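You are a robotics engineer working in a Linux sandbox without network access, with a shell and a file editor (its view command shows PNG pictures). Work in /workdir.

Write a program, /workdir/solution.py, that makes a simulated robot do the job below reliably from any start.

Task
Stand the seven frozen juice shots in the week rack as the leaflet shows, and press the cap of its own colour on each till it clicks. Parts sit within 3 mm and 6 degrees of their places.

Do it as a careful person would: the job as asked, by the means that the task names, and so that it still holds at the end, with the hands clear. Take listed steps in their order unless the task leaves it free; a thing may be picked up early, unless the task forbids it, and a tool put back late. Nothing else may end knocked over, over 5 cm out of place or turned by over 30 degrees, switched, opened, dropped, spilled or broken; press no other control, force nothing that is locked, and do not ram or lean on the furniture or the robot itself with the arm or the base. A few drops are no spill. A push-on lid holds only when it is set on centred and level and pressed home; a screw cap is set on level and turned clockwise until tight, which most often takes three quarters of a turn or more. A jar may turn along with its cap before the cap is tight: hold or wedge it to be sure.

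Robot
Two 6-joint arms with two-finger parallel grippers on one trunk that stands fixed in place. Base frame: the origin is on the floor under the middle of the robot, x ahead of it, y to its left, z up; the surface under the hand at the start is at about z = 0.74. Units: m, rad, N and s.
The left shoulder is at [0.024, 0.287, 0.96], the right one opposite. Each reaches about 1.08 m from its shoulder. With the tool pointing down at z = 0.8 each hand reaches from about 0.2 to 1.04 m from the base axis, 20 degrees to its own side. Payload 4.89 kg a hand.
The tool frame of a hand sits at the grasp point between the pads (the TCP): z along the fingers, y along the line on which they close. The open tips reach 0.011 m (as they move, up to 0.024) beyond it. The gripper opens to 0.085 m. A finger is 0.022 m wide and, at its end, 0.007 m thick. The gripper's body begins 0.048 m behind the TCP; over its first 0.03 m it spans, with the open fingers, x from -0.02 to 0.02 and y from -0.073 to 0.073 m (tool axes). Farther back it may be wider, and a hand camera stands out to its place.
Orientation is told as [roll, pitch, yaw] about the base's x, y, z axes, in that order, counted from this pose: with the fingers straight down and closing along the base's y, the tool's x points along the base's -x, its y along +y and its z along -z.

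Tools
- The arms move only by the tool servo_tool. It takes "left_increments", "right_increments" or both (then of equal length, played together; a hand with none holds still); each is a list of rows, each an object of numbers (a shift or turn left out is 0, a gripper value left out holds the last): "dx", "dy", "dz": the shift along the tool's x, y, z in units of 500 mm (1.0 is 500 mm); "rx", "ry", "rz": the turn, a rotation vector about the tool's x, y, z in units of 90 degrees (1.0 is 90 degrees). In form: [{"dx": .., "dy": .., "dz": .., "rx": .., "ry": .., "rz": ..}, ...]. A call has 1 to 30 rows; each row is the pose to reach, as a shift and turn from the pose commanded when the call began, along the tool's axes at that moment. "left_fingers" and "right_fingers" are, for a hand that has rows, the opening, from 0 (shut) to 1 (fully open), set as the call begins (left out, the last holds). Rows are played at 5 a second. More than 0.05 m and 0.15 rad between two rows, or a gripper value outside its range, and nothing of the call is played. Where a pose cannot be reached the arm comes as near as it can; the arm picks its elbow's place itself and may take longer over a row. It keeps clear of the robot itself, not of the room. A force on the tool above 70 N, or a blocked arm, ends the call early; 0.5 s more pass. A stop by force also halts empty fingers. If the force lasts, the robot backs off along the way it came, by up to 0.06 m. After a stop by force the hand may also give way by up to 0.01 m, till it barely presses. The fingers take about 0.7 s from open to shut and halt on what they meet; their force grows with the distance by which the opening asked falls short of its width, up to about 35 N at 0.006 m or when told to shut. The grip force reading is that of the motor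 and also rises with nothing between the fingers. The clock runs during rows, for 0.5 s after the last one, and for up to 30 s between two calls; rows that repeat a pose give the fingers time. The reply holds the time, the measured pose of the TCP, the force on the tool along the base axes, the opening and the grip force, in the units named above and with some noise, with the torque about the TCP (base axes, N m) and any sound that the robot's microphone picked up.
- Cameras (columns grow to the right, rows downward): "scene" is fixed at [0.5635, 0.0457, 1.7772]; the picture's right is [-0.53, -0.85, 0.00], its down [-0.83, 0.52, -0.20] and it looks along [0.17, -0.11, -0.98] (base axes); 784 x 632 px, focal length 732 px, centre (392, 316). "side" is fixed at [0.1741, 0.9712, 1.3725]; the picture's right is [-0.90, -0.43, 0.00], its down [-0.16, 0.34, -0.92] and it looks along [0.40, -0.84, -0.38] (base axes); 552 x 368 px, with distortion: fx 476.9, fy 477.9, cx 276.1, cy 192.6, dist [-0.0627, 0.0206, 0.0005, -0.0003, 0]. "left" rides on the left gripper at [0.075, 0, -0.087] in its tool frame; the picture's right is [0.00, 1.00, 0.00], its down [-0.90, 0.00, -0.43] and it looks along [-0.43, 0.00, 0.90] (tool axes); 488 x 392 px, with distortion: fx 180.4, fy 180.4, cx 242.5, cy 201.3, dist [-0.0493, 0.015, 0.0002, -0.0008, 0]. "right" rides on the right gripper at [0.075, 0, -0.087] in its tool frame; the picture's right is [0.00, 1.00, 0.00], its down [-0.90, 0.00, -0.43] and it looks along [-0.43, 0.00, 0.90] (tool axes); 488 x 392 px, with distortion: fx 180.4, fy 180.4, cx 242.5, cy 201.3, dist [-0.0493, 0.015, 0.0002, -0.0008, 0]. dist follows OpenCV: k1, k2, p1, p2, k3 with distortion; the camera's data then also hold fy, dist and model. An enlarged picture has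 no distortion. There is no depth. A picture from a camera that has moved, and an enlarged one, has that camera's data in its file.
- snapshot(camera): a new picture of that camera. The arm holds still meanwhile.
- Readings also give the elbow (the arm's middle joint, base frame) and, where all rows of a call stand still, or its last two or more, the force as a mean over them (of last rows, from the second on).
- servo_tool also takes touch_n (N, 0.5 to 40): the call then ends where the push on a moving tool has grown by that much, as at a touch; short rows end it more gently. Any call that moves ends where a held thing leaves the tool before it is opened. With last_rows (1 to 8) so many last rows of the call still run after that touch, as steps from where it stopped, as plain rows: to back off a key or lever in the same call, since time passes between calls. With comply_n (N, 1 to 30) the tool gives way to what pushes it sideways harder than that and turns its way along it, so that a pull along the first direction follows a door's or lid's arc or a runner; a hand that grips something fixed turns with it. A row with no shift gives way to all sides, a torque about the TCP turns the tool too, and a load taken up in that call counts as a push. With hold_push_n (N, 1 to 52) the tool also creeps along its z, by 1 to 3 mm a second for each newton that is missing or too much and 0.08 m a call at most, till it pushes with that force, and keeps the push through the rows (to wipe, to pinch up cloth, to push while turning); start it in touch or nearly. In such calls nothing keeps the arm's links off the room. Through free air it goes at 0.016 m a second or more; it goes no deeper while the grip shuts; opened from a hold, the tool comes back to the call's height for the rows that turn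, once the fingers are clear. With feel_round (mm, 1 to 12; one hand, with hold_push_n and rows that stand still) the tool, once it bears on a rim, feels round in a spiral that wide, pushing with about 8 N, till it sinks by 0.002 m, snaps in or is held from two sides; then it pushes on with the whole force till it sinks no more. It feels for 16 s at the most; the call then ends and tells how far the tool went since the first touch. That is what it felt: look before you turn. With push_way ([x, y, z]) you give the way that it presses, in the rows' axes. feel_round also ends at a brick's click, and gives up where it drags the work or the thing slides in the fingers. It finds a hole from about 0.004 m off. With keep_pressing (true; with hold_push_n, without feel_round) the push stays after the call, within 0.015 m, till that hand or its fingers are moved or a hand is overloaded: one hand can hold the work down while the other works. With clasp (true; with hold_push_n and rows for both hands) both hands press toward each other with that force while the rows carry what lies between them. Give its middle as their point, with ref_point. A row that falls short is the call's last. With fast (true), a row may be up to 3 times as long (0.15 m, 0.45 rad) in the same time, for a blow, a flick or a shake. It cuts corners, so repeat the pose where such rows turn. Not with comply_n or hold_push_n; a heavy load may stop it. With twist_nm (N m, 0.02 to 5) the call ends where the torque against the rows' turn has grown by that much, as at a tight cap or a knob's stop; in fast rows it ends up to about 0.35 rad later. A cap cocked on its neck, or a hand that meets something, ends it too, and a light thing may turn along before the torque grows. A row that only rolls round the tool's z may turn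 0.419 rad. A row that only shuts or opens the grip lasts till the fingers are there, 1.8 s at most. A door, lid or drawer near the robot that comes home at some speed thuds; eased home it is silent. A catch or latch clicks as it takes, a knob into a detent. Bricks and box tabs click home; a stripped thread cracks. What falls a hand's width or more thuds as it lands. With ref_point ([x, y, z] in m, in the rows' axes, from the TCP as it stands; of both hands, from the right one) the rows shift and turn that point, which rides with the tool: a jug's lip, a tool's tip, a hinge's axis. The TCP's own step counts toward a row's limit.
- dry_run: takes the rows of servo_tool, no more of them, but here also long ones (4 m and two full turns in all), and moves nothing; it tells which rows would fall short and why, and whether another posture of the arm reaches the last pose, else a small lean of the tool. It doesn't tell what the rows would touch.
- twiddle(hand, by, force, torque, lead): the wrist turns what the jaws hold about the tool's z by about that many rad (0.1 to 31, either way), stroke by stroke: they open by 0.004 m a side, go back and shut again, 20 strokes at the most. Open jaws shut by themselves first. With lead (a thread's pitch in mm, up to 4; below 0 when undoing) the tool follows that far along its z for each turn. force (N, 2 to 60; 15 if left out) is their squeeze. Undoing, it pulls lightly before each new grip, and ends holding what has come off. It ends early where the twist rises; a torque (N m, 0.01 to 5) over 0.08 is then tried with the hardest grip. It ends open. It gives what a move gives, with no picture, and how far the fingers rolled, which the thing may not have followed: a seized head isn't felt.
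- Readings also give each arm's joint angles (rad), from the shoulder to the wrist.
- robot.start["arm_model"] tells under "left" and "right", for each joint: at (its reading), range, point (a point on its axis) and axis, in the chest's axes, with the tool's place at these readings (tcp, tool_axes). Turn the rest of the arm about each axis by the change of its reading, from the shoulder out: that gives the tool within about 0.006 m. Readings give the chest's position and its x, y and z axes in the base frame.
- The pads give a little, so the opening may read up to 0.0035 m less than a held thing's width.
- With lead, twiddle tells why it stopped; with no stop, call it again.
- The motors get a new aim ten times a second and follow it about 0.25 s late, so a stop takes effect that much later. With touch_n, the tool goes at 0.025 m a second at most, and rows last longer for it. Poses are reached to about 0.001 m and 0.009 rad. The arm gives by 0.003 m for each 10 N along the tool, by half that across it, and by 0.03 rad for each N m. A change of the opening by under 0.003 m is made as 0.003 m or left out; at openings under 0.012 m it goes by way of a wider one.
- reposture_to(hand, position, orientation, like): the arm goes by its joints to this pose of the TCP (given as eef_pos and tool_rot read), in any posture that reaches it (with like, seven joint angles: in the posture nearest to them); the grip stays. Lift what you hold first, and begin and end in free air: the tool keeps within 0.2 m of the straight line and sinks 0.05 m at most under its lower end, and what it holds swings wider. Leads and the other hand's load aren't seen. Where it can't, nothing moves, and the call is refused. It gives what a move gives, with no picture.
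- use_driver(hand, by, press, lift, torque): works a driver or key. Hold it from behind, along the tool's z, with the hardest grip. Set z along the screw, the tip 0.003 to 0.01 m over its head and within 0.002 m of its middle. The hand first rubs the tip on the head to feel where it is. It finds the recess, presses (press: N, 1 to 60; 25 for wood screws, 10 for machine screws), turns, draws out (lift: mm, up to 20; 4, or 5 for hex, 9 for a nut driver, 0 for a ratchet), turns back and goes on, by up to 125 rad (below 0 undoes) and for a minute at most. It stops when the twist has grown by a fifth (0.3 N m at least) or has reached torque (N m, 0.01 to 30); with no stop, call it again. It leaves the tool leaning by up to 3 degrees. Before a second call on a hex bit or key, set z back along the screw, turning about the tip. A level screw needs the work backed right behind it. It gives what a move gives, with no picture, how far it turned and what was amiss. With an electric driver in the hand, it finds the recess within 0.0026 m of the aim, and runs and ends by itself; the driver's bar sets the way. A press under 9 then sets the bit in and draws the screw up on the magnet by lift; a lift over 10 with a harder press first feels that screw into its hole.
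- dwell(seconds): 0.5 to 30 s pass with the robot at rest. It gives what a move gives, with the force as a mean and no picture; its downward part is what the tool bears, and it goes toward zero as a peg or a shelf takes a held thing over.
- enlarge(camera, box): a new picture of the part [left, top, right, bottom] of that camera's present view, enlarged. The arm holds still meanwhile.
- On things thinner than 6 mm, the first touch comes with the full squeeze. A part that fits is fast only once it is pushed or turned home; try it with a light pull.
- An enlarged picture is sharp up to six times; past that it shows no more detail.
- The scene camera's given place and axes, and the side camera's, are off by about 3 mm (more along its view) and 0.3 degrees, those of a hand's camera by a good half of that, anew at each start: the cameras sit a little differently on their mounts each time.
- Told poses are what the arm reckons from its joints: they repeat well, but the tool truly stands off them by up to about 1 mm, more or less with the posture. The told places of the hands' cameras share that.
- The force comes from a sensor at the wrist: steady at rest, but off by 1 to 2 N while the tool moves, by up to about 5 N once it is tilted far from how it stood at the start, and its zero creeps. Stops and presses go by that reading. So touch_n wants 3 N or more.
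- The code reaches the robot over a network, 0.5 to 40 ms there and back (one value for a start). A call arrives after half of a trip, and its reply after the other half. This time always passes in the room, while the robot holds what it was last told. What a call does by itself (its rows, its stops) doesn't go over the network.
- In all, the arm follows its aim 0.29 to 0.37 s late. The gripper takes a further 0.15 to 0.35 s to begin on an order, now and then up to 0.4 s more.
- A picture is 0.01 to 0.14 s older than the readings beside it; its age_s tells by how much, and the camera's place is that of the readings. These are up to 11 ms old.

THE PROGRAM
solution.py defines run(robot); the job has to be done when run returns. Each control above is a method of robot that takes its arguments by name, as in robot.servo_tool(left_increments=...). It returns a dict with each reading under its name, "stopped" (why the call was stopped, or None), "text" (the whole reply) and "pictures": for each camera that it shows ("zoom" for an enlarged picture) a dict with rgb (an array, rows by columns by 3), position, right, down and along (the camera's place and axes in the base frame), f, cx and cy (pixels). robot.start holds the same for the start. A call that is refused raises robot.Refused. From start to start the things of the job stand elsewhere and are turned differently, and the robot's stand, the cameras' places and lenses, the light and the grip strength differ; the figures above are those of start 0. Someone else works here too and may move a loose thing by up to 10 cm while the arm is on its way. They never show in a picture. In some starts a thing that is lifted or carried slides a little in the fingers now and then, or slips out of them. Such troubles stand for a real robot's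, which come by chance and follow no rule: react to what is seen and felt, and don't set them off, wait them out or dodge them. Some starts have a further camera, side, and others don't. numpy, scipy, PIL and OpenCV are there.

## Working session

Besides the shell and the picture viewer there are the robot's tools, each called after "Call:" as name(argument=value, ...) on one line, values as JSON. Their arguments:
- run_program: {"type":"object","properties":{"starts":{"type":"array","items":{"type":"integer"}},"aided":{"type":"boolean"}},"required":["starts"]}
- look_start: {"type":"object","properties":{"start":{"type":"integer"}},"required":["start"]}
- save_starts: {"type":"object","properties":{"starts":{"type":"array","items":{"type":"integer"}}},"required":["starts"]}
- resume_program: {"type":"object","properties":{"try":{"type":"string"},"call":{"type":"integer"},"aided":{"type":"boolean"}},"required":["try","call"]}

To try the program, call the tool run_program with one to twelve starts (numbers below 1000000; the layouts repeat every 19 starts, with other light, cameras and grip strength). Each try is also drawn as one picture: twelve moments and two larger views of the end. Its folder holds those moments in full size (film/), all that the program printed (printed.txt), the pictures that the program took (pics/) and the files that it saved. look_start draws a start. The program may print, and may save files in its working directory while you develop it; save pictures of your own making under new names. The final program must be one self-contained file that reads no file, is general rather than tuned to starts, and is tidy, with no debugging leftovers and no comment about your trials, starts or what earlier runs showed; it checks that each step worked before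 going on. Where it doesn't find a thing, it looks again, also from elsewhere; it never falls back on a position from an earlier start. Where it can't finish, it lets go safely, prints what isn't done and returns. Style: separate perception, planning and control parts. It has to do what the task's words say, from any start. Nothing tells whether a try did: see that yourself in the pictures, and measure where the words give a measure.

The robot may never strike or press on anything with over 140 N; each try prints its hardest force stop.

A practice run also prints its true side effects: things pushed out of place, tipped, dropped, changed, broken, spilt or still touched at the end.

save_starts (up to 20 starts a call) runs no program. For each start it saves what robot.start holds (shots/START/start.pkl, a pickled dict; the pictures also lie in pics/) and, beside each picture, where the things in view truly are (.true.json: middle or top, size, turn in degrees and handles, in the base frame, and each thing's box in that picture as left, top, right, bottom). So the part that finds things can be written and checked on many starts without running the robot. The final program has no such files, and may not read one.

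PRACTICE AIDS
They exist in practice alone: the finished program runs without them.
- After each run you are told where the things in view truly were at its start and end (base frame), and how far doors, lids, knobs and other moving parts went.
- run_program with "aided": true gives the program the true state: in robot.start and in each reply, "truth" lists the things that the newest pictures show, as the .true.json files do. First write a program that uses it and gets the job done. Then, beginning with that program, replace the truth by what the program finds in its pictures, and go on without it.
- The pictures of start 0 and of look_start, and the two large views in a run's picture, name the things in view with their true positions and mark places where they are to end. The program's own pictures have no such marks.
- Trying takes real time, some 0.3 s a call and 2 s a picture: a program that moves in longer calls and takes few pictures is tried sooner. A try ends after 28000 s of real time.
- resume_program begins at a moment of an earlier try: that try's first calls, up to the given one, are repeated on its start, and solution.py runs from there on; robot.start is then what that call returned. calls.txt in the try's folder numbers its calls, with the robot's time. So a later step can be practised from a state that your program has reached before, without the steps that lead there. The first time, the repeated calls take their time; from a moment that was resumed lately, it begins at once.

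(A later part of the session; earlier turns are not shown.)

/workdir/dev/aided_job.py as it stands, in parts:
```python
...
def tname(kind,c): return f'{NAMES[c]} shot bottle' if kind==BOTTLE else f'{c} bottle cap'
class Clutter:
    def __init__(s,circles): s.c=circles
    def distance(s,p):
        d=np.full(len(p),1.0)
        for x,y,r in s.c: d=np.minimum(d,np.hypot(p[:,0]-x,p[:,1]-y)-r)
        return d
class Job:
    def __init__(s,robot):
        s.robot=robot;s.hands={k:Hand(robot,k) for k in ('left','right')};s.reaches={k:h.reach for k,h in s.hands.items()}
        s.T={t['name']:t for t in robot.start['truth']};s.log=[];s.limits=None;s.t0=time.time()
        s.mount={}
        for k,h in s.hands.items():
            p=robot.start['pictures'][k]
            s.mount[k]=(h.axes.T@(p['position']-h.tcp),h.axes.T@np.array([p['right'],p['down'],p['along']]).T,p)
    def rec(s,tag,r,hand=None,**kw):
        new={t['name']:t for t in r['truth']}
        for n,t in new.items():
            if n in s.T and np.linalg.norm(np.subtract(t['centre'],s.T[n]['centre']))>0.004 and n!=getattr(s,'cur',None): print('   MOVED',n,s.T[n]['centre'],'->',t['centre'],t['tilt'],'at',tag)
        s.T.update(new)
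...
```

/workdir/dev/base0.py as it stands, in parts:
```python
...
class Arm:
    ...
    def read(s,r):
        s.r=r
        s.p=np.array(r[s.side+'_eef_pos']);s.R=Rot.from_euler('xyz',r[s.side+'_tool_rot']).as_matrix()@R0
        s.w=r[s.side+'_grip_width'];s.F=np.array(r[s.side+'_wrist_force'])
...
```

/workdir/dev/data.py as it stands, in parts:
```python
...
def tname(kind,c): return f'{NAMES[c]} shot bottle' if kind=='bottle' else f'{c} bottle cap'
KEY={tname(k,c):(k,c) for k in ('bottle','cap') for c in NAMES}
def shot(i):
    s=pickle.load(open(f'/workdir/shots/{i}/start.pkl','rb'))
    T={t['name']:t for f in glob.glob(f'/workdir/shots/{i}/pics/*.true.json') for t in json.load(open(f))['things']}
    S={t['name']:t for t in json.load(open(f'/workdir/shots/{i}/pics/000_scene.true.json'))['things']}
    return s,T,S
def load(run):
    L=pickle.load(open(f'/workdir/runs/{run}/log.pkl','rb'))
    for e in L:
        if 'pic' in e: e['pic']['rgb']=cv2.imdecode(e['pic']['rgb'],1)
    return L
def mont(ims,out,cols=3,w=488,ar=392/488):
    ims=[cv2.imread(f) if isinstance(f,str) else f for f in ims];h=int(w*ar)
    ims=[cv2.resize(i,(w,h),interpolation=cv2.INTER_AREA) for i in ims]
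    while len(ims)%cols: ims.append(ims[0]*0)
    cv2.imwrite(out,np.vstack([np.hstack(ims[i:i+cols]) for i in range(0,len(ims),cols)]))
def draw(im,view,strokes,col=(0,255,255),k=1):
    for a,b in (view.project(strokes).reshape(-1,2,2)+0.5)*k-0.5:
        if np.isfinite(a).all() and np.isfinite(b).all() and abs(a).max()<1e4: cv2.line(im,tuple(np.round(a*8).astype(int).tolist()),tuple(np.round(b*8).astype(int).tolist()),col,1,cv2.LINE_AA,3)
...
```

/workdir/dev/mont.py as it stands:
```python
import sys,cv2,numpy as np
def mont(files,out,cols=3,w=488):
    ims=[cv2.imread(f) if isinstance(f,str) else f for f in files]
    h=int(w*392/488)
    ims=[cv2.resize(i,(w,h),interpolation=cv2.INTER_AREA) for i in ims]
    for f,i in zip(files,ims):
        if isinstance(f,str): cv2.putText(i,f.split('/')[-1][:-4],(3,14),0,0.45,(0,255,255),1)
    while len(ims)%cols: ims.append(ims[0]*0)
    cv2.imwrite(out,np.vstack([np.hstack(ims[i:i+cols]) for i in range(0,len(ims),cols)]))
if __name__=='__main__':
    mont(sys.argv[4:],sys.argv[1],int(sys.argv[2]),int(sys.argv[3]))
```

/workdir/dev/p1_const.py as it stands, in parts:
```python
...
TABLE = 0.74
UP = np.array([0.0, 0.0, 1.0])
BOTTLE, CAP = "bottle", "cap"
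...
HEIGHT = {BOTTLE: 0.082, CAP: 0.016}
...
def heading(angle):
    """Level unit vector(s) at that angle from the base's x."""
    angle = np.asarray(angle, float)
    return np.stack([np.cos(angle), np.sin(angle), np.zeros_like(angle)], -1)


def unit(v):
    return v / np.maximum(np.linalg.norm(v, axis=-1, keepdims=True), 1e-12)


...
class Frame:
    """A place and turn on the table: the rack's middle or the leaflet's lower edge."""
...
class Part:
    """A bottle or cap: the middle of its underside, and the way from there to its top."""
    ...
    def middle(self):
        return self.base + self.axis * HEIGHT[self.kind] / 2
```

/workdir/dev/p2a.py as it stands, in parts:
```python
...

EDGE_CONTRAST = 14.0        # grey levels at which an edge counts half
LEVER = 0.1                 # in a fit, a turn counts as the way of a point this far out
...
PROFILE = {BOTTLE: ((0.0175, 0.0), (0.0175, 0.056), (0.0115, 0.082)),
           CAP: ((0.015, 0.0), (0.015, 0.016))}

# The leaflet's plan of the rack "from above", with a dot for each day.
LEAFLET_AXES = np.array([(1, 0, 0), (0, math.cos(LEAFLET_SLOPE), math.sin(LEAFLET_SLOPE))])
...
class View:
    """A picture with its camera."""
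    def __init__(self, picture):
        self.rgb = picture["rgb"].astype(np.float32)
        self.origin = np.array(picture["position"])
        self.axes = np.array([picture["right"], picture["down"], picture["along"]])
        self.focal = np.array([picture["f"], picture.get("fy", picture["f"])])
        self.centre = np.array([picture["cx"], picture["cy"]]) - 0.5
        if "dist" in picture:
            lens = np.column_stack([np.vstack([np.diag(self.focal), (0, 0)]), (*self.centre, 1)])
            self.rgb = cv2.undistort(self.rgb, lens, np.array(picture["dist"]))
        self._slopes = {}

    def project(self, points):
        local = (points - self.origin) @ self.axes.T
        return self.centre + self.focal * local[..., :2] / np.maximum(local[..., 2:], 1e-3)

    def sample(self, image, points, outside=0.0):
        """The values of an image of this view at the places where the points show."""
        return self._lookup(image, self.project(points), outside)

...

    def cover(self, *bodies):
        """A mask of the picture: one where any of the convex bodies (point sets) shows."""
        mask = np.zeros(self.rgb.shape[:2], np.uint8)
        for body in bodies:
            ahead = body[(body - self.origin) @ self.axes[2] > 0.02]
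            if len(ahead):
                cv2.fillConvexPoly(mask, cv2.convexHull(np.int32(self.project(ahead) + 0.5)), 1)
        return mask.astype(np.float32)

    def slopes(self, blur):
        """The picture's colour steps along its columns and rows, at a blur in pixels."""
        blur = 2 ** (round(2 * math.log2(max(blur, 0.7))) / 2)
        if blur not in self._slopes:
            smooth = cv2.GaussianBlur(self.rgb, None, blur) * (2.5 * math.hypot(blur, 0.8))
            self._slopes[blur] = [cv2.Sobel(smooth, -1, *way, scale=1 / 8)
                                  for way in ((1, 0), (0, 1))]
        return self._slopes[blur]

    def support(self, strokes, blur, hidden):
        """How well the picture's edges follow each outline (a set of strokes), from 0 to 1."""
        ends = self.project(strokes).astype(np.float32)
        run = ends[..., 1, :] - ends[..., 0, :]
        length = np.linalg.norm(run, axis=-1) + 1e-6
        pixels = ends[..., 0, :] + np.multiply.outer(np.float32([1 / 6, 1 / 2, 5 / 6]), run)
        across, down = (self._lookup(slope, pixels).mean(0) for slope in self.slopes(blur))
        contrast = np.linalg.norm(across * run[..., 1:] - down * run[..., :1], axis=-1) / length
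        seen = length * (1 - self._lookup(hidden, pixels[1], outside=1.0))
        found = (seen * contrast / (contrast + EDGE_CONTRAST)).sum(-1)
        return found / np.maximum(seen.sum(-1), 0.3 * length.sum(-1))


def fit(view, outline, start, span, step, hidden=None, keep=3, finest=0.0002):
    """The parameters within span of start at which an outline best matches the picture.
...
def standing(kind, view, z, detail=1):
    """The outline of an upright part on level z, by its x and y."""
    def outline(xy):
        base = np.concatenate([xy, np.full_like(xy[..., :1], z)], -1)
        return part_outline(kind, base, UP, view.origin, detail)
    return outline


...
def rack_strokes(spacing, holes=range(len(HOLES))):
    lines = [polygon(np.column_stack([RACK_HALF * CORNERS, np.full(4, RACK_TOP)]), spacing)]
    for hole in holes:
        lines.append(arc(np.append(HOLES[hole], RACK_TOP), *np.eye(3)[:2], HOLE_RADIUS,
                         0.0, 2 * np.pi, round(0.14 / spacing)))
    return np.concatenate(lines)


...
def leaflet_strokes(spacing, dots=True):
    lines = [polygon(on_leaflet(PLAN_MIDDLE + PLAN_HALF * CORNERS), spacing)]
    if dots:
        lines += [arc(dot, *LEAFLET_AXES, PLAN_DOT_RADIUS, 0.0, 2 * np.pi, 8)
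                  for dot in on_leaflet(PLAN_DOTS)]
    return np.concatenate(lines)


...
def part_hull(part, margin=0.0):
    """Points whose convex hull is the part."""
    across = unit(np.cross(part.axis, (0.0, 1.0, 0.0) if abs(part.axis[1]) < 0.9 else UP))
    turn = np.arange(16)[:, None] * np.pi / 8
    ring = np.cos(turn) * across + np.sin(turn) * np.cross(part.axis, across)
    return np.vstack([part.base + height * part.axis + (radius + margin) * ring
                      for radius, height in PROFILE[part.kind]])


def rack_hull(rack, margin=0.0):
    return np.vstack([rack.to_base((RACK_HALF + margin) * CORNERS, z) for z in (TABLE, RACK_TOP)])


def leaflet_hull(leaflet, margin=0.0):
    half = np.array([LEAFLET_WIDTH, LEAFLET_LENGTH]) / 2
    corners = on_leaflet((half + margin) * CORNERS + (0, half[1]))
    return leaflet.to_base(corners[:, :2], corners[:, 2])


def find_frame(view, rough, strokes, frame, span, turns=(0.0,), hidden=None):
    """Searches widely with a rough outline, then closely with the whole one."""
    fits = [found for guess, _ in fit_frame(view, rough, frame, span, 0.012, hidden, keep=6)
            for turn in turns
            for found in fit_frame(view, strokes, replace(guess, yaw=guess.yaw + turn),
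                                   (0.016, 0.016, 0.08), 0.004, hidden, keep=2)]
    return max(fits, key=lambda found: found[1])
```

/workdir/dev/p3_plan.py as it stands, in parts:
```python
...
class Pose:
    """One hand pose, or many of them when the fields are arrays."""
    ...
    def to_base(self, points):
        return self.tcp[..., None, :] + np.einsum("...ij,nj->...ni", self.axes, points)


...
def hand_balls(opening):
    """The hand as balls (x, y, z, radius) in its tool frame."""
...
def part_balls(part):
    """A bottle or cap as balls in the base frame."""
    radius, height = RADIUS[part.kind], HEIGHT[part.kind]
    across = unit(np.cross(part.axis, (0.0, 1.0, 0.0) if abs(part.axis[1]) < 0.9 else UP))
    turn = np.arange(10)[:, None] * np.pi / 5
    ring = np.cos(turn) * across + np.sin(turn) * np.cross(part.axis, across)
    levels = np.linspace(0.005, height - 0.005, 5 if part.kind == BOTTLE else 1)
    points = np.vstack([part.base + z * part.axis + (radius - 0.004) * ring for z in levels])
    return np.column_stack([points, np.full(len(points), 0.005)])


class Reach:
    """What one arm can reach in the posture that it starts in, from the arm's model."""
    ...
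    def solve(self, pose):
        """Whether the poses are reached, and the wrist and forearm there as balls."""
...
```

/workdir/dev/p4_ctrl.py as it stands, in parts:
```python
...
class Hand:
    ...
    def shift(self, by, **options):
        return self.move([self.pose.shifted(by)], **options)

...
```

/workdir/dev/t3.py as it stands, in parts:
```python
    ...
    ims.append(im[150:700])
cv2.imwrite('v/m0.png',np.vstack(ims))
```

```bash
cd /workdir; cat >> dev/p2a.py <<'E'


BALL_POINTS = 1.1 * unit(np.array([p for p in itertools.product((-1, 0, 1), repeat=3) if any(p)]))


def ball_hulls(centres, radii):
    return list(centres[:, None] + radii[:, None, None] * BALL_POINTS)


def tones(view, part):
    """A part's colour against the table round it, and how unevenly its top is coloured."""
    box = np.int32(view.project(part_hull(part, 0.03)))
    (left, top), (right, bottom) = np.maximum(box.min(0), 0), np.maximum(box.max(0), 0)
    window = np.s_[top:bottom + 1, left:right + 1]
    pixels = np.log(cv2.GaussianBlur(view.rgb, None, 0.8)[window] + 6)
    inner = pixels[view.cover(part_hull(part, -0.004))[window] > 0]
    outer = pixels[view.cover(part_hull(part, 0.004))[window] == 0]
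    if min(len(inner), len(outer)) < 20:
        return None
    brightness = outer.sum(1)
    lo,hi=np.percentile(brightness,(50,90))
    table = np.median(outer[(brightness >= lo)&(brightness<=hi)], 0)
    inner = inner - table
    purity = np.ptp(inner, axis=1)
    tone = inner[purity >= np.percentile(purity, 60)].mean(0) if np.median(purity)>0.25 else np.percentile(inner,70,axis=0)
    o=outer-table
    free=np.mean((np.ptp(o,axis=1)<0.15)&(o.mean(1)>-0.5))
    lid=replace(part,kind=CAP)
    ring=np.linspace(0,2*np.pi,12,endpoint=False)
    pts=np.vstack([part.base+0.016*UP+r*heading(ring) for r in (0.003,0.006,0.009,0.0115)])
    px=view.sample(view.rgb,pts)
    rough=np.linalg.norm(px-np.median(px,0),axis=1).mean()/np.exp(table).mean()
    return tone,free,rough
E
cat > dev/t7.py <<'E'
import sys,time;sys.path.insert(0,'dev')
from data import *
exec(open('dev/p1_const.py').read()+open('dev/p2a.py').read()+open('dev/p3_plan.py').read())
def arms(s):
    H=[]
    for side in('left','right'):
        r=Reach(s['arm_model'][side],np.array(s['chest position']));p=Pose(np.array(s[side+'_eef_pos']),0.0,0.0);b=hand_balls(0.085)
        H+=ball_hulls(p.to_base(b[:,:3]),b[:,3]+0.004);_,pts,rad=r.solve(p);B=ball_hulls(pts,rad+0.015)
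        H+=[np.vstack(x) for x in zip(B,B[1:])]
    return H
rows=[]
if __name__=='__main__':
  for i in range(0,59):
    s,T,S=shot(i);v=View(s['pictures']['scene']);A=arms(s)
    Lf,ls=find_frame(v,leaflet_strokes(0.025,False),leaflet_strokes(0.012),Frame(1.0,0,-np.pi/2),(0.25,0.35,0.3),hidden=v.cover(*A))
    R,rs=find_frame(v,rack_strokes(0.04,()),rack_strokes(0.012),Frame(0.75,0,0),(0.3,0.4,np.pi/2),(0,np.pi),v.cover(leaflet_hull(Lf),*A))
    t=T['week rack'];off=np.array([R.x,R.y])-t['centre'][:2]
    if np.linalg.norm(off)>0.015: print('rack',i,off,rs);continue
    hid=v.cover(leaflet_hull(Lf,0.005),rack_hull(R,0.003),*A)
    for kind in (BOTTLE,CAP):
        for rank,(p,sc) in enumerate(fit(v,standing(kind,v,TABLE),(0.75,-0.03),(0.39,0.55),0.005,hid,keep=80,finest=0.0005)):
            part=Part(kind,'',np.array([*p,TABLE]));f=tones(v,part)
            if f is None: continue
            d,n=min((np.linalg.norm(np.array(t['centre'][:2])+off-p),n) for n,t in T.items() if n in KEY)
            rows.append((i,kind,rank,p,float(sc),*f,d,KEY[n],float(v.sample(hid,part_hull(part)).mean())))
    for n,t in T.items():
        if n in KEY and not any(r[0]==i and r[1]==KEY[n][0] and r[9]==KEY[n] and r[8]<0.007 for r in rows):
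            h=v.sample(hid,part_hull(Part(KEY[n][0],'',np.array([*(t['centre'][:2]+off),TABLE])))).mean()
            if h<0.3: print('missed',i,KEY[n],round(h,2))
  pickle.dump(rows,open('v/rows.pkl','wb'))
E
python3 dev/t7.py; cat > dev/t8.py <<'E'
import pickle,numpy as np,matplotlib;matplotlib.use('Agg');import matplotlib.pyplot as plt
R=pickle.load(open('v/rows.pkl','rb'));fig,ax=plt.subplots(2,3,figsize=(16,10))
col=dict(yellow='gold',green='g',purple='purple',orange='darkorange',white='c',red='r',pink='hotpink')
for k,kind in enumerate(('bottle','cap')):
    for r in R:
        if r[1]!=kind or r[10]>0.2: continue
        t=r[5];good=r[8]<0.007 and r[9][0]==kind
        if not good and r[8]<0.03 and r[9][0]==kind: continue
        m='.' if good else('x' if r[8]<0.03 else '+');c=col[r[9][1]] if m!='+' else 'k'
        if not good and r[4]<0.45: continue
        if m!='x': ax[k,0].plot(t[0]-t[1],t[2]-t[1],m,c=c,ms=4);ax[k,1].plot(r[6],t.max(),m,c=c,ms=4)
        ax[k,2].plot(r[4],r[7] if kind=='cap' else r[6],m,c=c,ms=4)
ax[1,2].set_ylim(0,0.3);plt.tight_layout();plt.savefig('v/m0.png',dpi=90)
E
python3 dev/t8.py
```

```text
missed 29 ('bottle', 'red') 0.0
missed 30 ('bottle', 'white') 0.0
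rack 37 [0.266875 0.054   ] 0.6498564
rack 47 [ 0.1200625 -0.0030625] 0.59196293Traceback (most recent call last):
  File "/workdir/dev/t8.py", line 1, in <module>
    import pickle,numpy as np,matplotlib;matplotlib.use('Agg');import matplotlib.pyplot as plt
    ^^^^^^^^^^^^^^^^^^^^^^^^^^^^^^^^^^^^
ModuleNotFoundError: No module named 'matplotlib'
```

```bash
cd /workdir; cat >> dev/data.py <<'E'
COL=dict(yellow=(0,200,230),green=(0,160,0),purple=(140,0,120),orange=(0,120,255),white=(220,200,0),red=(0,0,230),pink=(200,130,255),k=(0,0,0))
def scatter(P,title,size=500):
    im=np.full((size,size,3),255,np.uint8);xy=np.array([p[:2] for p in P],float);lo,hi=xy.min(0),xy.max(0)+1e-9
    f=lambda p:(int(35+(p[0]-lo[0])/(hi[0]-lo[0])*(size-50)),int(size-25-(p[1]-lo[1])/(hi[1]-lo[1])*(size-50)))
    for a in(0,1):
        st=10**np.floor(np.log10((hi[a]-lo[a])/3));st*=[1,2,5,10][int(np.searchsorted([8,16,40],(hi[a]-lo[a])/st))]
        for t in np.arange(np.ceil(lo[a]/st),hi[a]/st)*st:
            q=f((t,lo[1]) if a==0 else(lo[0],t));cv2.line(im,q,(q[0],0) if a==0 else(size,q[1]),(230,230,230));cv2.putText(im,f'{t:.2g}',(q[0]-10,size-8) if a==0 else(0,q[1]+4),0,0.35,(0,0,0))
    for p in P:
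        if p[3]=='.': cv2.circle(im,f(p),2,COL[p[2]],-1)
        else: cv2.drawMarker(im,f(p),COL[p[2]],{'+':0,'x':1}[p[3]],6)
    cv2.putText(im,title,(40,14),0,0.45,(0,0,0));return im
E
cat > dev/t8.py <<'E'
import sys;sys.path.insert(0,'dev')
from data import *
R=pickle.load(open('v/rows.pkl','rb'));ims=[]
for k,kind in enumerate(('bottle','cap')):
    A,B,C=[],[],[]
    for r in R:
        if r[1]!=kind or r[10]>0.2: continue
        t=r[5];good=r[8]<0.007 and r[9][0]==kind
        if not good and r[8]<0.03 and r[9][0]==kind: continue
        m='.' if good else('x' if r[8]<0.03 else '+');c=r[9][1] if m!='+' else 'k'
        if not good and r[4]<0.45: continue
        if m!='x': A.append((t[0]-t[1],t[2]-t[1],c,m));B.append((r[6],max(t.max(),-1),c,m))
        C.append((r[4],min(r[7],0.3) if kind=='cap' else r[6],c,m))
    ims+=[scatter(A,kind+' r-g / b-g'),scatter(B,'free / max tone'),scatter(C,'support / '+('rough' if kind=='cap' else 'free'))]
mont(ims,'v/m0.png',3,500,1)
E
python3 dev/t8.py; python3 dev/mont.py v/m1.png 2 600 shots/{29,30,37,47}/pics/000_scene.png
```

```text
(no output)
```

View /workdir/v/m0.png

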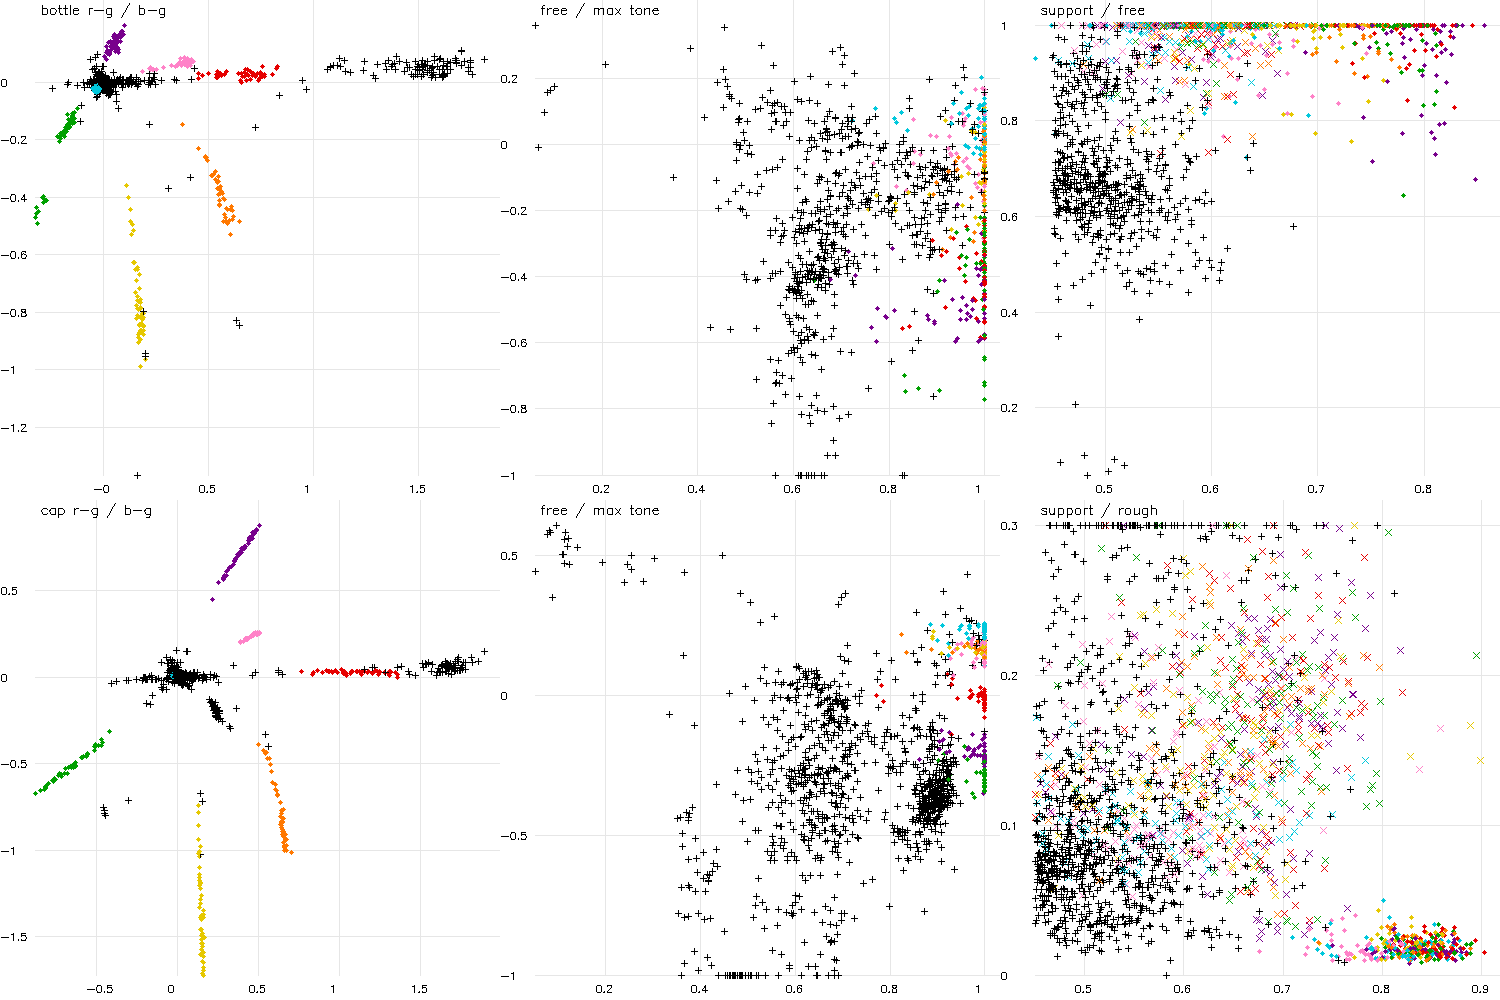

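View /workdir/v/m1.png

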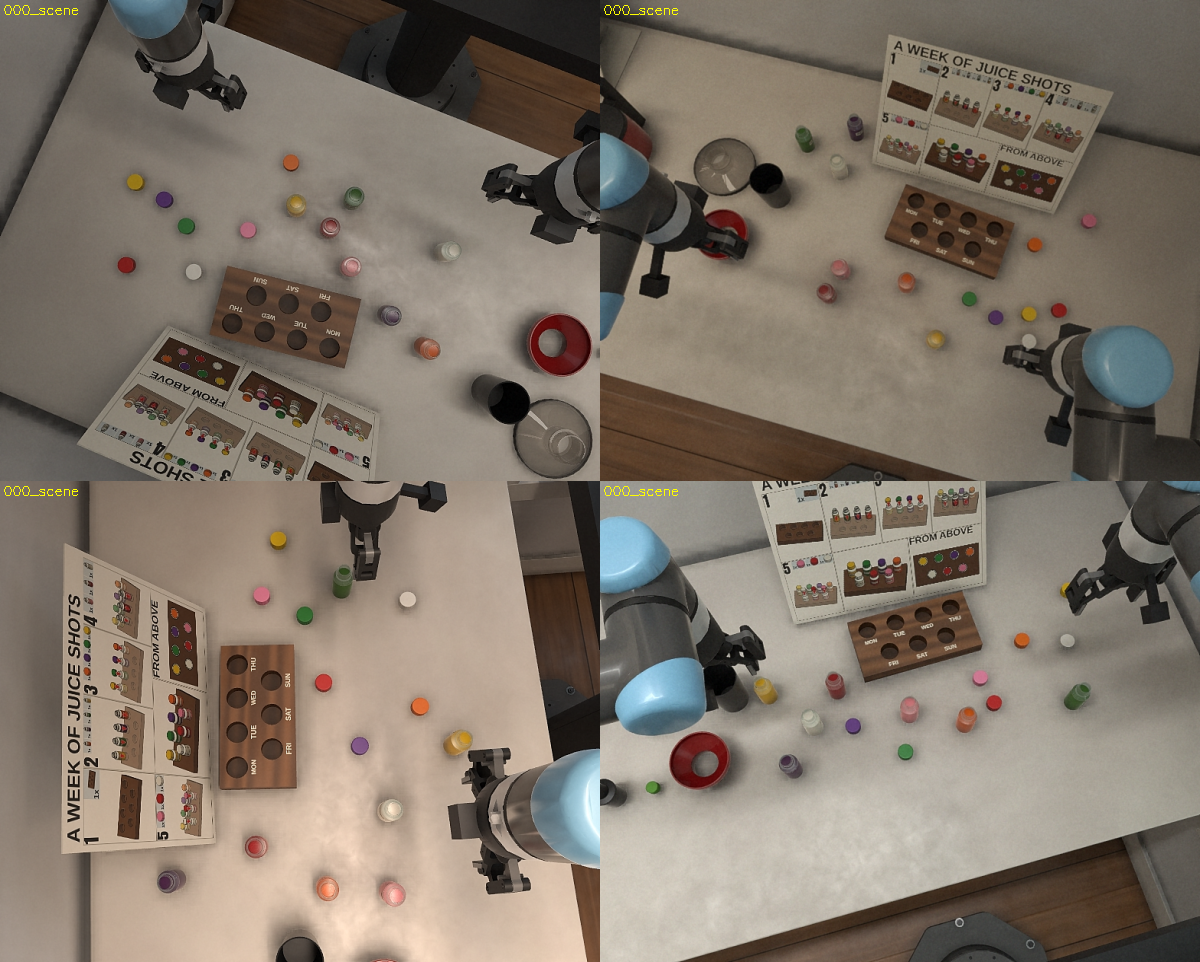

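```bash
cd /workdir; python3 - <<'E'
s=open('dev/p2a.py').read()
s=s[:s.index('def tones(')]
s=s.replace("0.3 * length.sum(-1))","0.6 * length.sum(-1))").replace("0.012, hidden, keep=6)","0.012, hidden, keep=10)")
s=s.replace('''    across = unit(np.cross(part.axis, (0.0, 1.0, 0.0) if abs(part.axis[1]) < 0.9 else UP))
    turn = np.arange(16)[:, None] * np.pi / 8
    ring = np.cos(turn) * across + np.sin(turn) * np.cross(part.axis, across)
    return np.vstack([part.base + height * part.axis + (radius + margin) * ring
                      for radius, height in PROFILE[part.kind]])
''','''    return np.vstack([part.ring(radius + margin, height) for radius, height in PROFILE[part.kind]])
''')
s+='''def table_tone(view, points):
    """The table's log colour among these points, and the share of them that shows it."""
    tones = view.tones(points)
    brightness = tones.mean(1)
    low, high = np.percentile(brightness, (50, 90))
    table = np.median(tones[(brightness >= low) & (brightness <= high)], 0)
    plain = (np.ptp(tones - table, axis=1) < 0.15) & (brightness - table.mean() > -0.5)
    return table, plain.mean()


def surroundings(part):
    ground = Part(part.kind, part.colour, np.append(part.middle[:2], TABLE))
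    return np.vstack([ground.ring(radius, 0.0) for radius in (0.032, 0.04, 0.048)])


def part_tone(view, part, table):
    """A part's purest log colour against the table's, and how uneven its colour is."""
    heights = (0.012, 0.026, 0.04, 0.054) if part.kind == BOTTLE else (HEIGHT[CAP],)
    tones = view.tones(np.vstack([part.ring(radius, height) for height in heights
                                  for radius in (0.003, 0.007, 0.011)])) - table
    purity = np.ptp(tones, axis=1)
    uneven = np.linalg.norm(np.exp(tones) - np.exp(np.median(tones, 0)), axis=1).mean()
    return tones[purity >= np.percentile(purity, 60)].mean(0), uneven
'''
s=s.replace('''    def cover(self''','''    def tones(self, points):
        """Log colours at the points, in which a change of light is a mere shift."""
        return np.log(self.sample(self._smooth, points) + 6)

    def cover(self''').replace('''        self._slopes = {}
''','''        self._smooth = cv2.GaussianBlur(self.rgb, None, 0.7)
        self._slopes = {}
''')
open('dev/p2a.py','w').write(s)
s=open('dev/p1_const.py').read()
s+='''
    def ring(self, radius, height, count=16):
        """Points on a circle round the part's axis."""
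        across = unit(np.cross(self.axis, (0.0, 1.0, 0.0) if abs(self.axis[1]) < 0.9 else UP))
        turn = np.arange(count)[:, None] * 2 * np.pi / count
        return (self.base + height * self.axis
                + radius * (np.cos(turn) * across + np.sin(turn) * np.cross(self.axis, across)))
'''
open('dev/p1_const.py','w').write(s)
s=open('dev/p3_plan.py').read()
s=s.replace('''    across = unit(np.cross(part.axis, (0.0, 1.0, 0.0) if abs(part.axis[1]) < 0.9 else UP))
    turn = np.arange(10)[:, None] * np.pi / 5
    ring = np.cos(turn) * across + np.sin(turn) * np.cross(part.axis, across)
''','').replace("np.vstack([part.base + z * part.axis + (radius - 0.004) * ring for z in levels])","np.vstack([part.ring(radius - 0.004, z, 10) for z in levels])")
open('dev/p3_plan.py','w').write(s)
s=open('dev/t7.py').read()
s=s.replace("0.005,hid,keep=80","0.004,hid,keep=150").replace("f=tones(v,part)\n            if f is None: continue","tb,free=table_tone(v,surroundings(part));tn,un=part_tone(v,part,tb);f=(tn,free,un)")
open('dev/t7.py','w').write(s)
E
time python3 dev/t7.py; python3 - <<'E'
import pickle,numpy as np
R=pickle.load(open('/workdir/v/rows.pkl','rb'))
for kind in('bottle','cap'):
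    for c in 'yellow green purple orange white red pink'.split():
        best={}
        for r in R:
            if r[1]==kind and r[9]==(kind,c) and r[8]<0.007 and r[10]<0.1: best.setdefault(r[0],r)
        G=list(best.values());t=np.array([r[5] for r in G]);m=np.median(t,0)
        print(kind,c,len(G),np.round(m,2),'lo',np.round(t.min(0),2),'hi',np.round(t.max(0),2),'sup',round(min(r[4] for r in G),2),'free',round(min(r[6] for r in G),2),'un',round(max(r[7] for r in G),2))
E
```

```text
missed 30 ('bottle', 'white') 0.0
bottle yellow 53 [-0.   -0.16 -0.91] lo [-0.2  -0.38 -1.21] hi [ 0.14  0.03 -0.35] sup 0.58 free 0.71 un 0.27
bottle green 51 [-0.76 -0.48 -0.83] lo [-1.02 -0.73 -1.15] hi [-0.43 -0.25 -0.43] sup 0.58 free 0.85 un 0.26
bottle purple 51 [-0.74 -0.91 -0.66] lo [-1.03 -1.27 -1.  ] hi [-0.5  -0.61 -0.41] sup 0.69 free 0.62 un 0.28
bottle orange 48 [-0.01 -0.55 -0.91] lo [-0.24 -0.86 -1.37] hi [ 0.13 -0.25 -0.39] sup 0.67 free 0.69 un 0.22
bottle white 55 [0.02 0.07 0.05] lo [-0.15 -0.13 -0.17] hi [0.14 0.21 0.19] sup 0.47 free 0.96 un 0.22
bottle red 49 [-0.34 -0.95 -0.91] lo [-0.63 -1.38 -1.34] hi [-0.05 -0.44 -0.4 ] sup 0.72 free 0.69 un 0.29
bottle pink 50 [ 0.03 -0.31 -0.24] lo [-0.18 -0.59 -0.51] hi [ 0.16 -0.13 -0.07] sup 0.52 free 0.83 un 0.22
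cap yellow 48 [ 0.15  0.01 -1.39] lo [ 0.1  -0.05 -1.75] hi [ 0.22  0.05 -0.74] sup 0.74 free 0.88 un 0.04
cap green 53 [-0.93 -0.29 -0.8 ] lo [-1.2  -0.37 -1.  ] hi [-0.61 -0.19 -0.51] sup 0.8 free 0.92 un 0.03
cap purple 51 [-0.54 -0.93 -0.21] lo [-0.62 -1.12 -0.26] hi [-0.38 -0.6  -0.13] sup 0.75 free 0.88 un 0.03
cap orange 53 [ 0.16 -0.49 -1.34] lo [ 0.11 -0.55 -1.55] hi [ 0.18 -0.36 -0.75] sup 0.74 free 0.83 un 0.03
cap white 52 [0.18 0.21 0.23] lo [0.07 0.1  0.11] hi [0.21 0.24 0.26] sup 0.73 free 0.9 un 0.05
cap red 53 [-0.01 -1.11 -1.08] lo [-0.13 -1.43 -1.42] hi [ 0.06 -0.76 -0.73] sup 0.81 free 0.83 un 0.03
cap pink 49 [ 0.18 -0.29 -0.04] lo [ 0.11 -0.39 -0.14] hi [ 0.25 -0.21  0.03] sup 0.68 free 0.94 un 0.04
real	3m33.198s
user	3m44.507s
sys	0m4.726s
```

```bash
cd /workdir; cat >> dev/p2a.py <<'E'


def colour_miss(tone, kind, colour):
    """How far a tone is from a colour, be it paler or deeper, lighter or darker."""
    def weighted(v):
        return v - 0.6 * np.mean(v)

    seen, usual = weighted(tone), weighted(np.array(TONES[colour][kind == CAP]))
    return np.linalg.norm(seen - np.clip(seen @ usual / (usual @ usual), 0.5, 1.5) * usual)


def sight_parts(view, hidden):
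    """Places in a wide view that may hold a part: for each, the likeliest bottle and cap."""
    sites = []
    for kind in (CAP, BOTTLE):
        for xy, support in fit(view, standing(kind, view, TABLE), *SEARCH_AREA, 0.004, hidden,
                               keep=200, finest=0.0005):
            if support < 0.4:
                break
            part = Part(kind, None, np.append(xy, TABLE))
            table, plain = table_tone(view, surroundings(part))
            tone, uneven = part_tone(view, part, table)
            merit = support - 0.4 * (1 - plain) - (3 * uneven if kind == CAP else 0.0)
            sites.append((merit, part, tone))
    groups = []
    for merit, part, tone in sorted(sites, key=lambda site: -site[0]):
        way = unit(part.middle - view.origin)
        for first, group in groups:
            if np.linalg.norm(np.cross(first.middle - view.origin, way)) < 0.024:
                group.setdefault(part.kind, (merit, part, tone))
                break
        else:
            groups.append((part, {part.kind: (merit, part, tone)}))
    return [group for _, group in groups]


def name_parts(sites, wanted, debug=None):
    """Gives each wanted (kind, colour) the site that suits it, where there is one."""
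    costs = np.full((len(wanted), len(sites) + len(wanted)), -LEAST_MERIT)
    for (i, (kind, colour)), (j, site) in itertools.product(enumerate(wanted), enumerate(sites)):
        merit, _, tone = site.get(kind, (-1.0, None, np.zeros(3)))
        costs[i, j] = 1.5 * colour_miss(tone, kind, colour) - merit
    if debug is not None: debug.append(costs)
    return {wanted[i]: replace(sites[j][wanted[i][0]][1], colour=wanted[i][1])
            for i, j in zip(*optimize.linear_sum_assignment(costs)) if j < len(sites)}
E
python3 - <<'E'
s=open('/workdir/dev/p2a.py').read()
s=s.replace("# The leaflet's plan of the rack",'''# Log colours of a bottle and of a cap against the table's.
TONES = {"yellow": ((0.0, -0.16, -0.91), (0.15, 0.01, -1.39)),
         "green": ((-0.76, -0.48, -0.83), (-0.93, -0.29, -0.8)),
         "purple": ((-0.74, -0.91, -0.66), (-0.54, -0.93, -0.21)),
         "orange": ((-0.01, -0.55, -0.91), (0.16, -0.49, -1.34)),
         "white": ((0.05, 0.1, 0.08), (0.18, 0.21, 0.23)),
         "red": ((-0.34, -0.95, -0.91), (-0.01, -1.11, -1.08)),
         "pink": ((0.03, -0.31, -0.24), (0.18, -0.29, -0.04))}
SEARCH_AREA = (0.74, -0.03), (0.4, 0.55)    # middle and half size
LEAST_MERIT = 0.3

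# The leaflet's plan of the rack''')
open('/workdir/dev/p2a.py','w').write(s)
E
cat > dev/t9.py <<'E'
import sys;sys.path.insert(0,'dev')
from t7 import *
from multiprocessing import Pool
def one(i):
    cv2.setNumThreads(1)
    s,T,S=shot(i);v=View(s['pictures']['scene']);A=arms(s)
    Lf,ls=find_frame(v,leaflet_strokes(0.025,False),leaflet_strokes(0.012),Frame(1.0,0,-np.pi/2),(0.25,0.35,0.3),hidden=v.cover(*A))
    R,rs=find_frame(v,rack_strokes(0.04,()),rack_strokes(0.012),Frame(0.75,0,0),(0.3,0.4,np.pi/2),(0,np.pi),v.cover(leaflet_hull(Lf),*A))
    t=T['week rack'];off=np.array([R.x,R.y])-t['centre'][:2]
    if np.linalg.norm(off)>0.015: return f'rack {i} {off} {rs}'
    hid=v.cover(leaflet_hull(Lf,0.005),rack_hull(R,0.003),*A)
    sites=sight_parts(v,hid);W=[];D=[]
    for n,t in T.items():
        if n in KEY and v.sample(v.cover(*A),part_hull(Part(KEY[n][0],'',np.array([*(t['centre'][:2]+off),TABLE])))).mean()<0.3: W.append(KEY[n])
    F=name_parts(sites,W,D);o=[];C=D[0][:,:len(sites)];P=[np.array(T[tname(*k)]['centre'][:2])+off for k in W]
    junk=[j for j,g in enumerate(sites) if all(np.linalg.norm(x[1].base[:2]-np.array(t['centre'][:2])-off)>0.03 for x in g.values() for n,t in T.items() if n in KEY)]
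    for a,k in enumerate(W):
        e=np.linalg.norm(F[k].base[:2]-P[a]) if k in F else 9
        b=-C[a].min();jb=-C[a,junk].min() if junk else 0
        if e>0.006 or b<0.45 or jb>0.35: o.append(f'{k[1]} {k[0]} err {e*1000:.0f} best {b:.2f} junk {jb:.2f}')
    return f'{i} '+'; '.join(o) if o else ''
if __name__=='__main__':
    print('\n'.join(x for x in Pool(2).map(one,range(int(sys.argv[1]),int(sys.argv[2]))) if x))
E
export OMP_NUM_THREADS=1; time python3 dev/t9.py 0 59
```

```text
1 white bottle err 0 best 0.67 junk 0.45
2 white bottle err 1 best 0.57 junk 0.39
3 white bottle err 4 best 0.47 junk 0.39
4 pink bottle err 1 best 0.42 junk 0.15
9 yellow bottle err 1 best 0.44 junk -0.06; white bottle err 7 best 0.51 junk 0.25
10 white bottle err 1 best 0.43 junk -0.26
11 white bottle err 1 best 0.54 junk 0.37
12 pink bottle err 1 best 0.41 junk 0.17
16 white bottle err 9000 best 0.41 junk -0.07
19 purple bottle err 1 best 0.68 junk 0.36; pink bottle err 1 best 0.45 junk 0.21
20 red bottle err 1 best 0.66 junk 0.43
21 purple bottle err 2 best 0.72 junk 0.45
23 white bottle err 0 best 0.66 junk 0.40; white cap err 2 best 0.79 junk 0.39
24 white bottle err 1 best 0.60 junk 0.40
25 green bottle err 3 best 0.66 junk 0.39; red bottle err 4 best 0.57 junk 0.36
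29 white bottle err 3 best 0.50 junk 0.48
30 white bottle err 2 best 0.50 junk 0.39
31 purple bottle err 0 best 0.71 junk 0.36; white bottle err 1 best 0.63 junk 0.47; white cap err 2 best 0.81 junk 0.39
32 white bottle err 1 best 0.54 junk 0.45
33 white bottle err 6 best 0.49 junk -0.02
38 white bottle err 1 best 0.52 junk 0.38
40 purple bottle err 1 best 0.81 junk 0.35; white bottle err 3 best 0.59 junk 0.53
41 yellow bottle err 1 best 0.45 junk -0.39; white bottle err 0 best 0.39 junk -0.28; pink bottle err 1 best 0.43 junk -0.25
42 white bottle err 3 best 0.60 junk 0.40
44 purple bottle err 1 best 0.75 junk 0.35
49 green bottle err 2 best 0.70 junk 0.38; purple bottle err 1 best 0.74 junk 0.36; white bottle err 1 best 0.49 junk 0.42
50 green bottle err 1 best 0.72 junk 0.37; purple bottle err 2 best 0.68 junk 0.38; white bottle err 1 best 0.64 junk 0.36
51 white bottle err 5 best 0.53 junk 0.37
53 purple bottle err 2 best 0.71 junk 0.36; white bottle err 6 best 0.56 junk 0.31
54 purple bottle err 1 best 0.65 junk 0.39
57 purple bottle err 1 best 0.72 junk 0.37
real	1m59.284s
user	3m40.893s
sys	0m1.700s
```

```bash
cd /workdir; cat > dev/t10.py <<'E'
import sys;sys.path.insert(0,'dev')
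from t7 import *
ims=[];ims2=[]
for i in (16,29,30,40,49,41,10,32):
    s,T,S=shot(i);v=View(s['pictures']['scene']);A=arms(s)
    Lf,ls=find_frame(v,leaflet_strokes(0.025,False),leaflet_strokes(0.012),Frame(1.0,0,-np.pi/2),(0.25,0.35,0.3),hidden=v.cover(*A))
    R,rs=find_frame(v,rack_strokes(0.04,()),rack_strokes(0.012),Frame(0.75,0,0),(0.3,0.4,np.pi/2),(0,np.pi),v.cover(leaflet_hull(Lf),*A))
    t=T['week rack'];off=np.array([R.x,R.y])-t['centre'][:2]
    hid=v.cover(leaflet_hull(Lf,0.005),rack_hull(R,0.003),*A)
    sites=[g[BOTTLE] for g in sight_parts(v,hid) if BOTTLE in g];p=np.array(T['coconut shot bottle']['centre'][:2])+off
    sc=lambda x:x[0]-1.5*colour_miss(x[2],BOTTLE,'white')
    true=min(sites,key=lambda x:np.linalg.norm(x[1].base[:2]-p));junk=max([x for x in sites if all(np.linalg.norm(x[1].base[:2]-np.array(t['centre'][:2])-off)>0.03 for n,t in T.items() if n in KEY)],key=sc)
    for x,L in((true,ims),(junk,ims2)):
        im=bgr(s['pictures']['scene'],3);draw(im,v,standing(BOTTLE,v,TABLE)(x[1].base[:2])[::2],k=3);u,w=(v.project(x[1].middle)*3).astype(int)+100
        im=np.pad(im,((100,100),(100,100),(0,0)))[w-100:w+100,u-100:u+100].copy();txt(im,f'{i} m{x[0]:.2f} s{sc(x):.2f}');txt(im,str(np.round(x[2],2)),(3,190));L.append(im)
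mont(ims+ims2,'v/m0.png',8,200,1)
E
python3 dev/t10.py
```

```text
(no output)
```

View /workdir/v/m0.png

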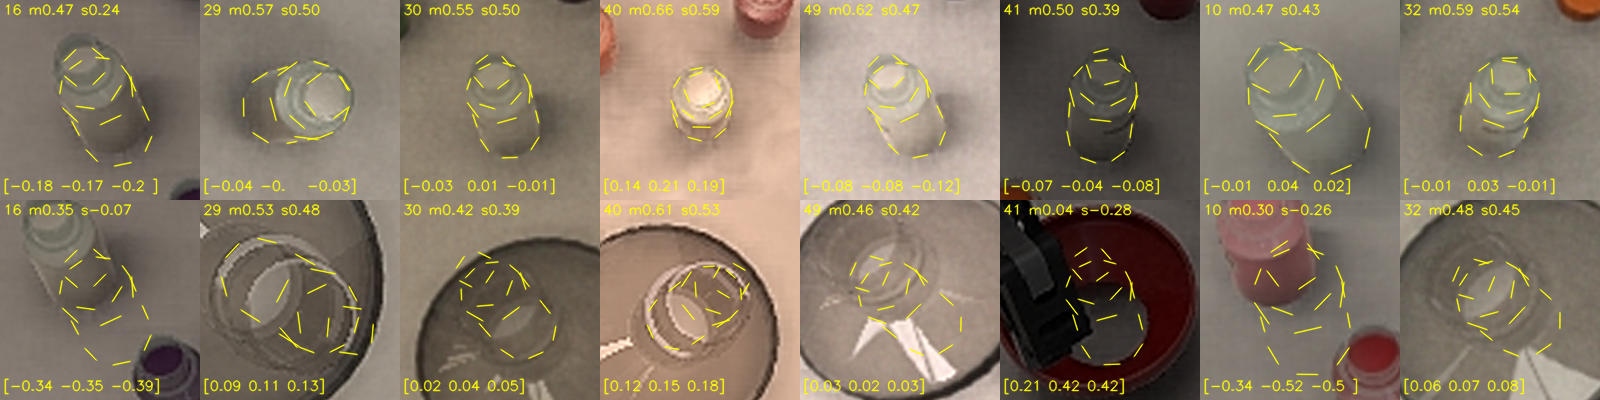

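```bash
cd /workdir; python3 - <<'E'
s=open('dev/p2a.py').read()
s=s.replace('''            smooth = cv2.GaussianBlur(self.rgb, None, blur) * (2.5 * math.hypot(blur, 0.8))
            self._slopes[blur] = [cv2.Sobel(smooth, -1, *way, scale=1 / 8)
                                  for way in ((1, 0), (0, 1))]
''','''            smooth = cv2.GaussianBlur(self.rgb, None, blur)
            gain = 2.5 * math.hypot(blur, 0.8) / (cv2.blur(self.rgb.max(2), (61, 61)) + 40)
            self._slopes[blur] = [cv2.Sobel(smooth, -1, *way, scale=1 / 8) * gain[..., None]
                                  for way in ((1, 0), (0, 1))]
''').replace("EDGE_CONTRAST = 14.0        # grey levels at which an edge counts half","EDGE_CONTRAST = 0.085       # colour step, against the light round it, that counts half")
s=s.replace('''    def cover(self''','''    def off_table(self):
        """A mask of the picture: one where it shows something other than bare table."""
        small = cv2.resize(self.rgb, None, fx=1 / 8, fy=1 / 8, interpolation=cv2.INTER_AREA)
        table = cv2.resize(cv2.medianBlur(np.uint8(small), 25), self.rgb.shape[1::-1])
        tone = np.log((self._smooth + 6) / (table + 6.0))
        edge = np.linalg.norm(np.dstack(self.slopes(1.0)), axis=2)
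        return np.float32((np.ptp(tone, axis=2) > 0.25) | (tone.mean(2) < -0.9) | (edge > 0.25))

    def cover(self''')
s=s.replace('''    sites = []
    for kind in (CAP''','''    sites, things = [], view.off_table() * (1 - hidden)
    for kind in (CAP''')
s=s.replace('''            merit = support - 0.4 * (1 - plain) - (3 * uneven if kind == CAP else 0.0)
''','''            rays = np.stack([part.ring(radius, HEIGHT[kind] / 2)
                             for radius in np.arange(0.04, 0.1, 0.002)])
            enclosed = view.sample(things, rays, outside=1.0).max(0).mean()
            merit = (support - 0.4 * (1 - plain) - max(enclosed - 0.7, 0.0)
                     - (3 * uneven if kind == CAP else 0.0))
''').replace("LEAST_MERIT = 0.3","LEAST_MERIT = 0.25").replace('''((0.05, 0.1, 0.08), (0.18''','''((0.02, 0.06, 0.04), (0.18''').replace("v - 0.6 * np.mean(v)","v - 0.7 * np.mean(v)")
s+='''

class Clutter:
    """Where other things stand on the table, as a map of the distance to them."""
    CELL, CORNER, SIZE = 0.004, np.array([0.2, -0.8]), (280, 400)

    def __init__(self, view, known):
        things = cv2.morphologyEx(view.off_table() * (1 - known), cv2.MORPH_CLOSE, np.ones((5, 5)))
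        things = ndimage.binary_opening(ndimage.binary_fill_holes(things), np.ones((5, 5)))
        cells = self.CORNER + self.CELL * np.moveaxis(np.indices(self.SIZE), 0, -1)
        taken = sum(view.sample(np.float32(things), np.dstack([cells, np.full(self.SIZE, z)]))
                    for z in (TABLE, TABLE + 0.025)) > 0.5
        self.distances = self.CELL * (ndimage.distance_transform_edt(~taken) - 0.5)

    def distance(self, points):
        cells = (points[:, :2] - self.CORNER) / self.CELL
        return ndimage.map_coordinates(self.distances, cells.T, order=1, mode="nearest")
'''
open('dev/p2a.py','w').write(s)
s=open('dev/t9.py').read()
s=s.replace("    return f'{i} '","""    cl=Clutter(v,v.cover(leaflet_hull(Lf,0.012),rack_hull(R,0.008),*A,*[part_hull(p,0.008) for p in F.values()]))
    im=bgr(s['pictures']['scene']);cells=np.argwhere(cl.distances<0)*cl.CELL+cl.CORNER
    for u,w in v.project(np.column_stack([cells,np.full(len(cells),TABLE)])).astype(int): cv2.circle(im,(u,w),1,(255,255,0),-1)
    cv2.imwrite(f'v/cl{i}.png',im)
    return f'{i} '""").replace("b<0.45 or jb>0.35","b<0.45 or jb>0.3")
open('dev/t9.py','w').write(s)
E
export OMP_NUM_THREADS=1; time python3 dev/t9.py 0 59;  python3 dev/mont.py v/m0.png 4 392 v/cl{1,3,4,6,11,12,20,29,37,40,47,53}.png
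```

```text
1 white bottle err 0 best 0.60 junk 0.43; pink bottle err 1 best 0.59 junk 0.32
2 white bottle err 1 best 0.52 junk 0.42
3 green bottle err 1 best 0.67 junk 0.35; purple bottle err 2 best 0.64 junk 0.36; white bottle err 4 best 0.48 junk 0.39; pink bottle err 0 best 0.54 junk 0.35
4 pink bottle err 1 best 0.44 junk 0.21
5 green bottle err 1 best 0.74 junk 0.30; purple bottle err 1 best 0.70 junk 0.31
9 white bottle err 7 best 0.50 junk 0.28
10 white bottle err 1 best 0.44 junk -0.13
12 green bottle err 1 best 0.72 junk 0.31
16 white bottle err 7 best 0.40 junk 0.07
19 green bottle err 1 best 0.69 junk 0.30; purple bottle err 1 best 0.69 junk 0.33; red bottle err 1 best 0.73 junk 0.38
20 red bottle err 1 best 0.63 junk 0.46
21 purple bottle err 2 best 0.71 junk 0.43
22 white bottle err 1 best 0.60 junk 0.33
23 white bottle err 0 best 0.66 junk 0.40; white cap err 2 best 0.77 junk 0.42
24 white bottle err 1 best 0.58 junk 0.34
25 green bottle err 3 best 0.67 junk 0.41; white bottle err 4 best 0.42 junk 0.27; red bottle err 4 best 0.57 junk 0.39
29 red bottle err 2 best 0.64 junk 0.31
30 white bottle err 2 best 0.51 junk 0.40; pink bottle err 2 best 0.53 junk 0.32
31 purple bottle err 0 best 0.69 junk 0.37; white bottle err 1 best 0.57 junk 0.45; white cap err 2 best 0.78 junk 0.39
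32 white bottle err 1 best 0.55 junk 0.44
33 white bottle err 6 best 0.49 junk 0.05
35 white bottle err 1 best 0.45 junk 0.30
38 white bottle err 1 best 0.51 junk 0.33
40 white bottle err 3 best 0.55 junk 0.39; pink bottle err 2 best 0.58 junk 0.30
41 purple bottle err 1 best 0.76 junk 0.32
42 white bottle err 3 best 0.58 junk 0.35
44 green bottle err 2 best 0.77 junk 0.31; purple bottle err 1 best 0.75 junk 0.33; red bottle err 2 best 0.68 junk 0.31
49 green bottle err 2 best 0.65 junk 0.31; purple bottle err 1 best 0.71 junk 0.30; white bottle err 1 best 0.44 junk 0.33; pink bottle err 1 best 0.61 junk 0.30
50 green bottle err 1 best 0.71 junk 0.36; purple bottle err 2 best 0.69 junk 0.38; white bottle err 1 best 0.61 junk 0.32; pink bottle err 2 best 0.61 junk 0.30
51 white bottle err 5 best 0.55 junk 0.35
52 purple bottle err 1 best 0.67 junk 0.36
53 green bottle err 1 best 0.75 junk 0.31; purple bottle err 2 best 0.71 junk 0.36; white bottle err 6 best 0.54 junk 0.36; white cap err 1 best 0.77 junk 0.32
54 purple bottle err 1 best 0.65 junk 0.38
55 white bottle err 2 best 0.55 junk 0.34; red bottle err 1 best 0.72 junk 0.33
57 purple bottle err 1 best 0.70 junk 0.37
real	2m42.082s
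user	4m41.954s
sys	0m2.972s
```

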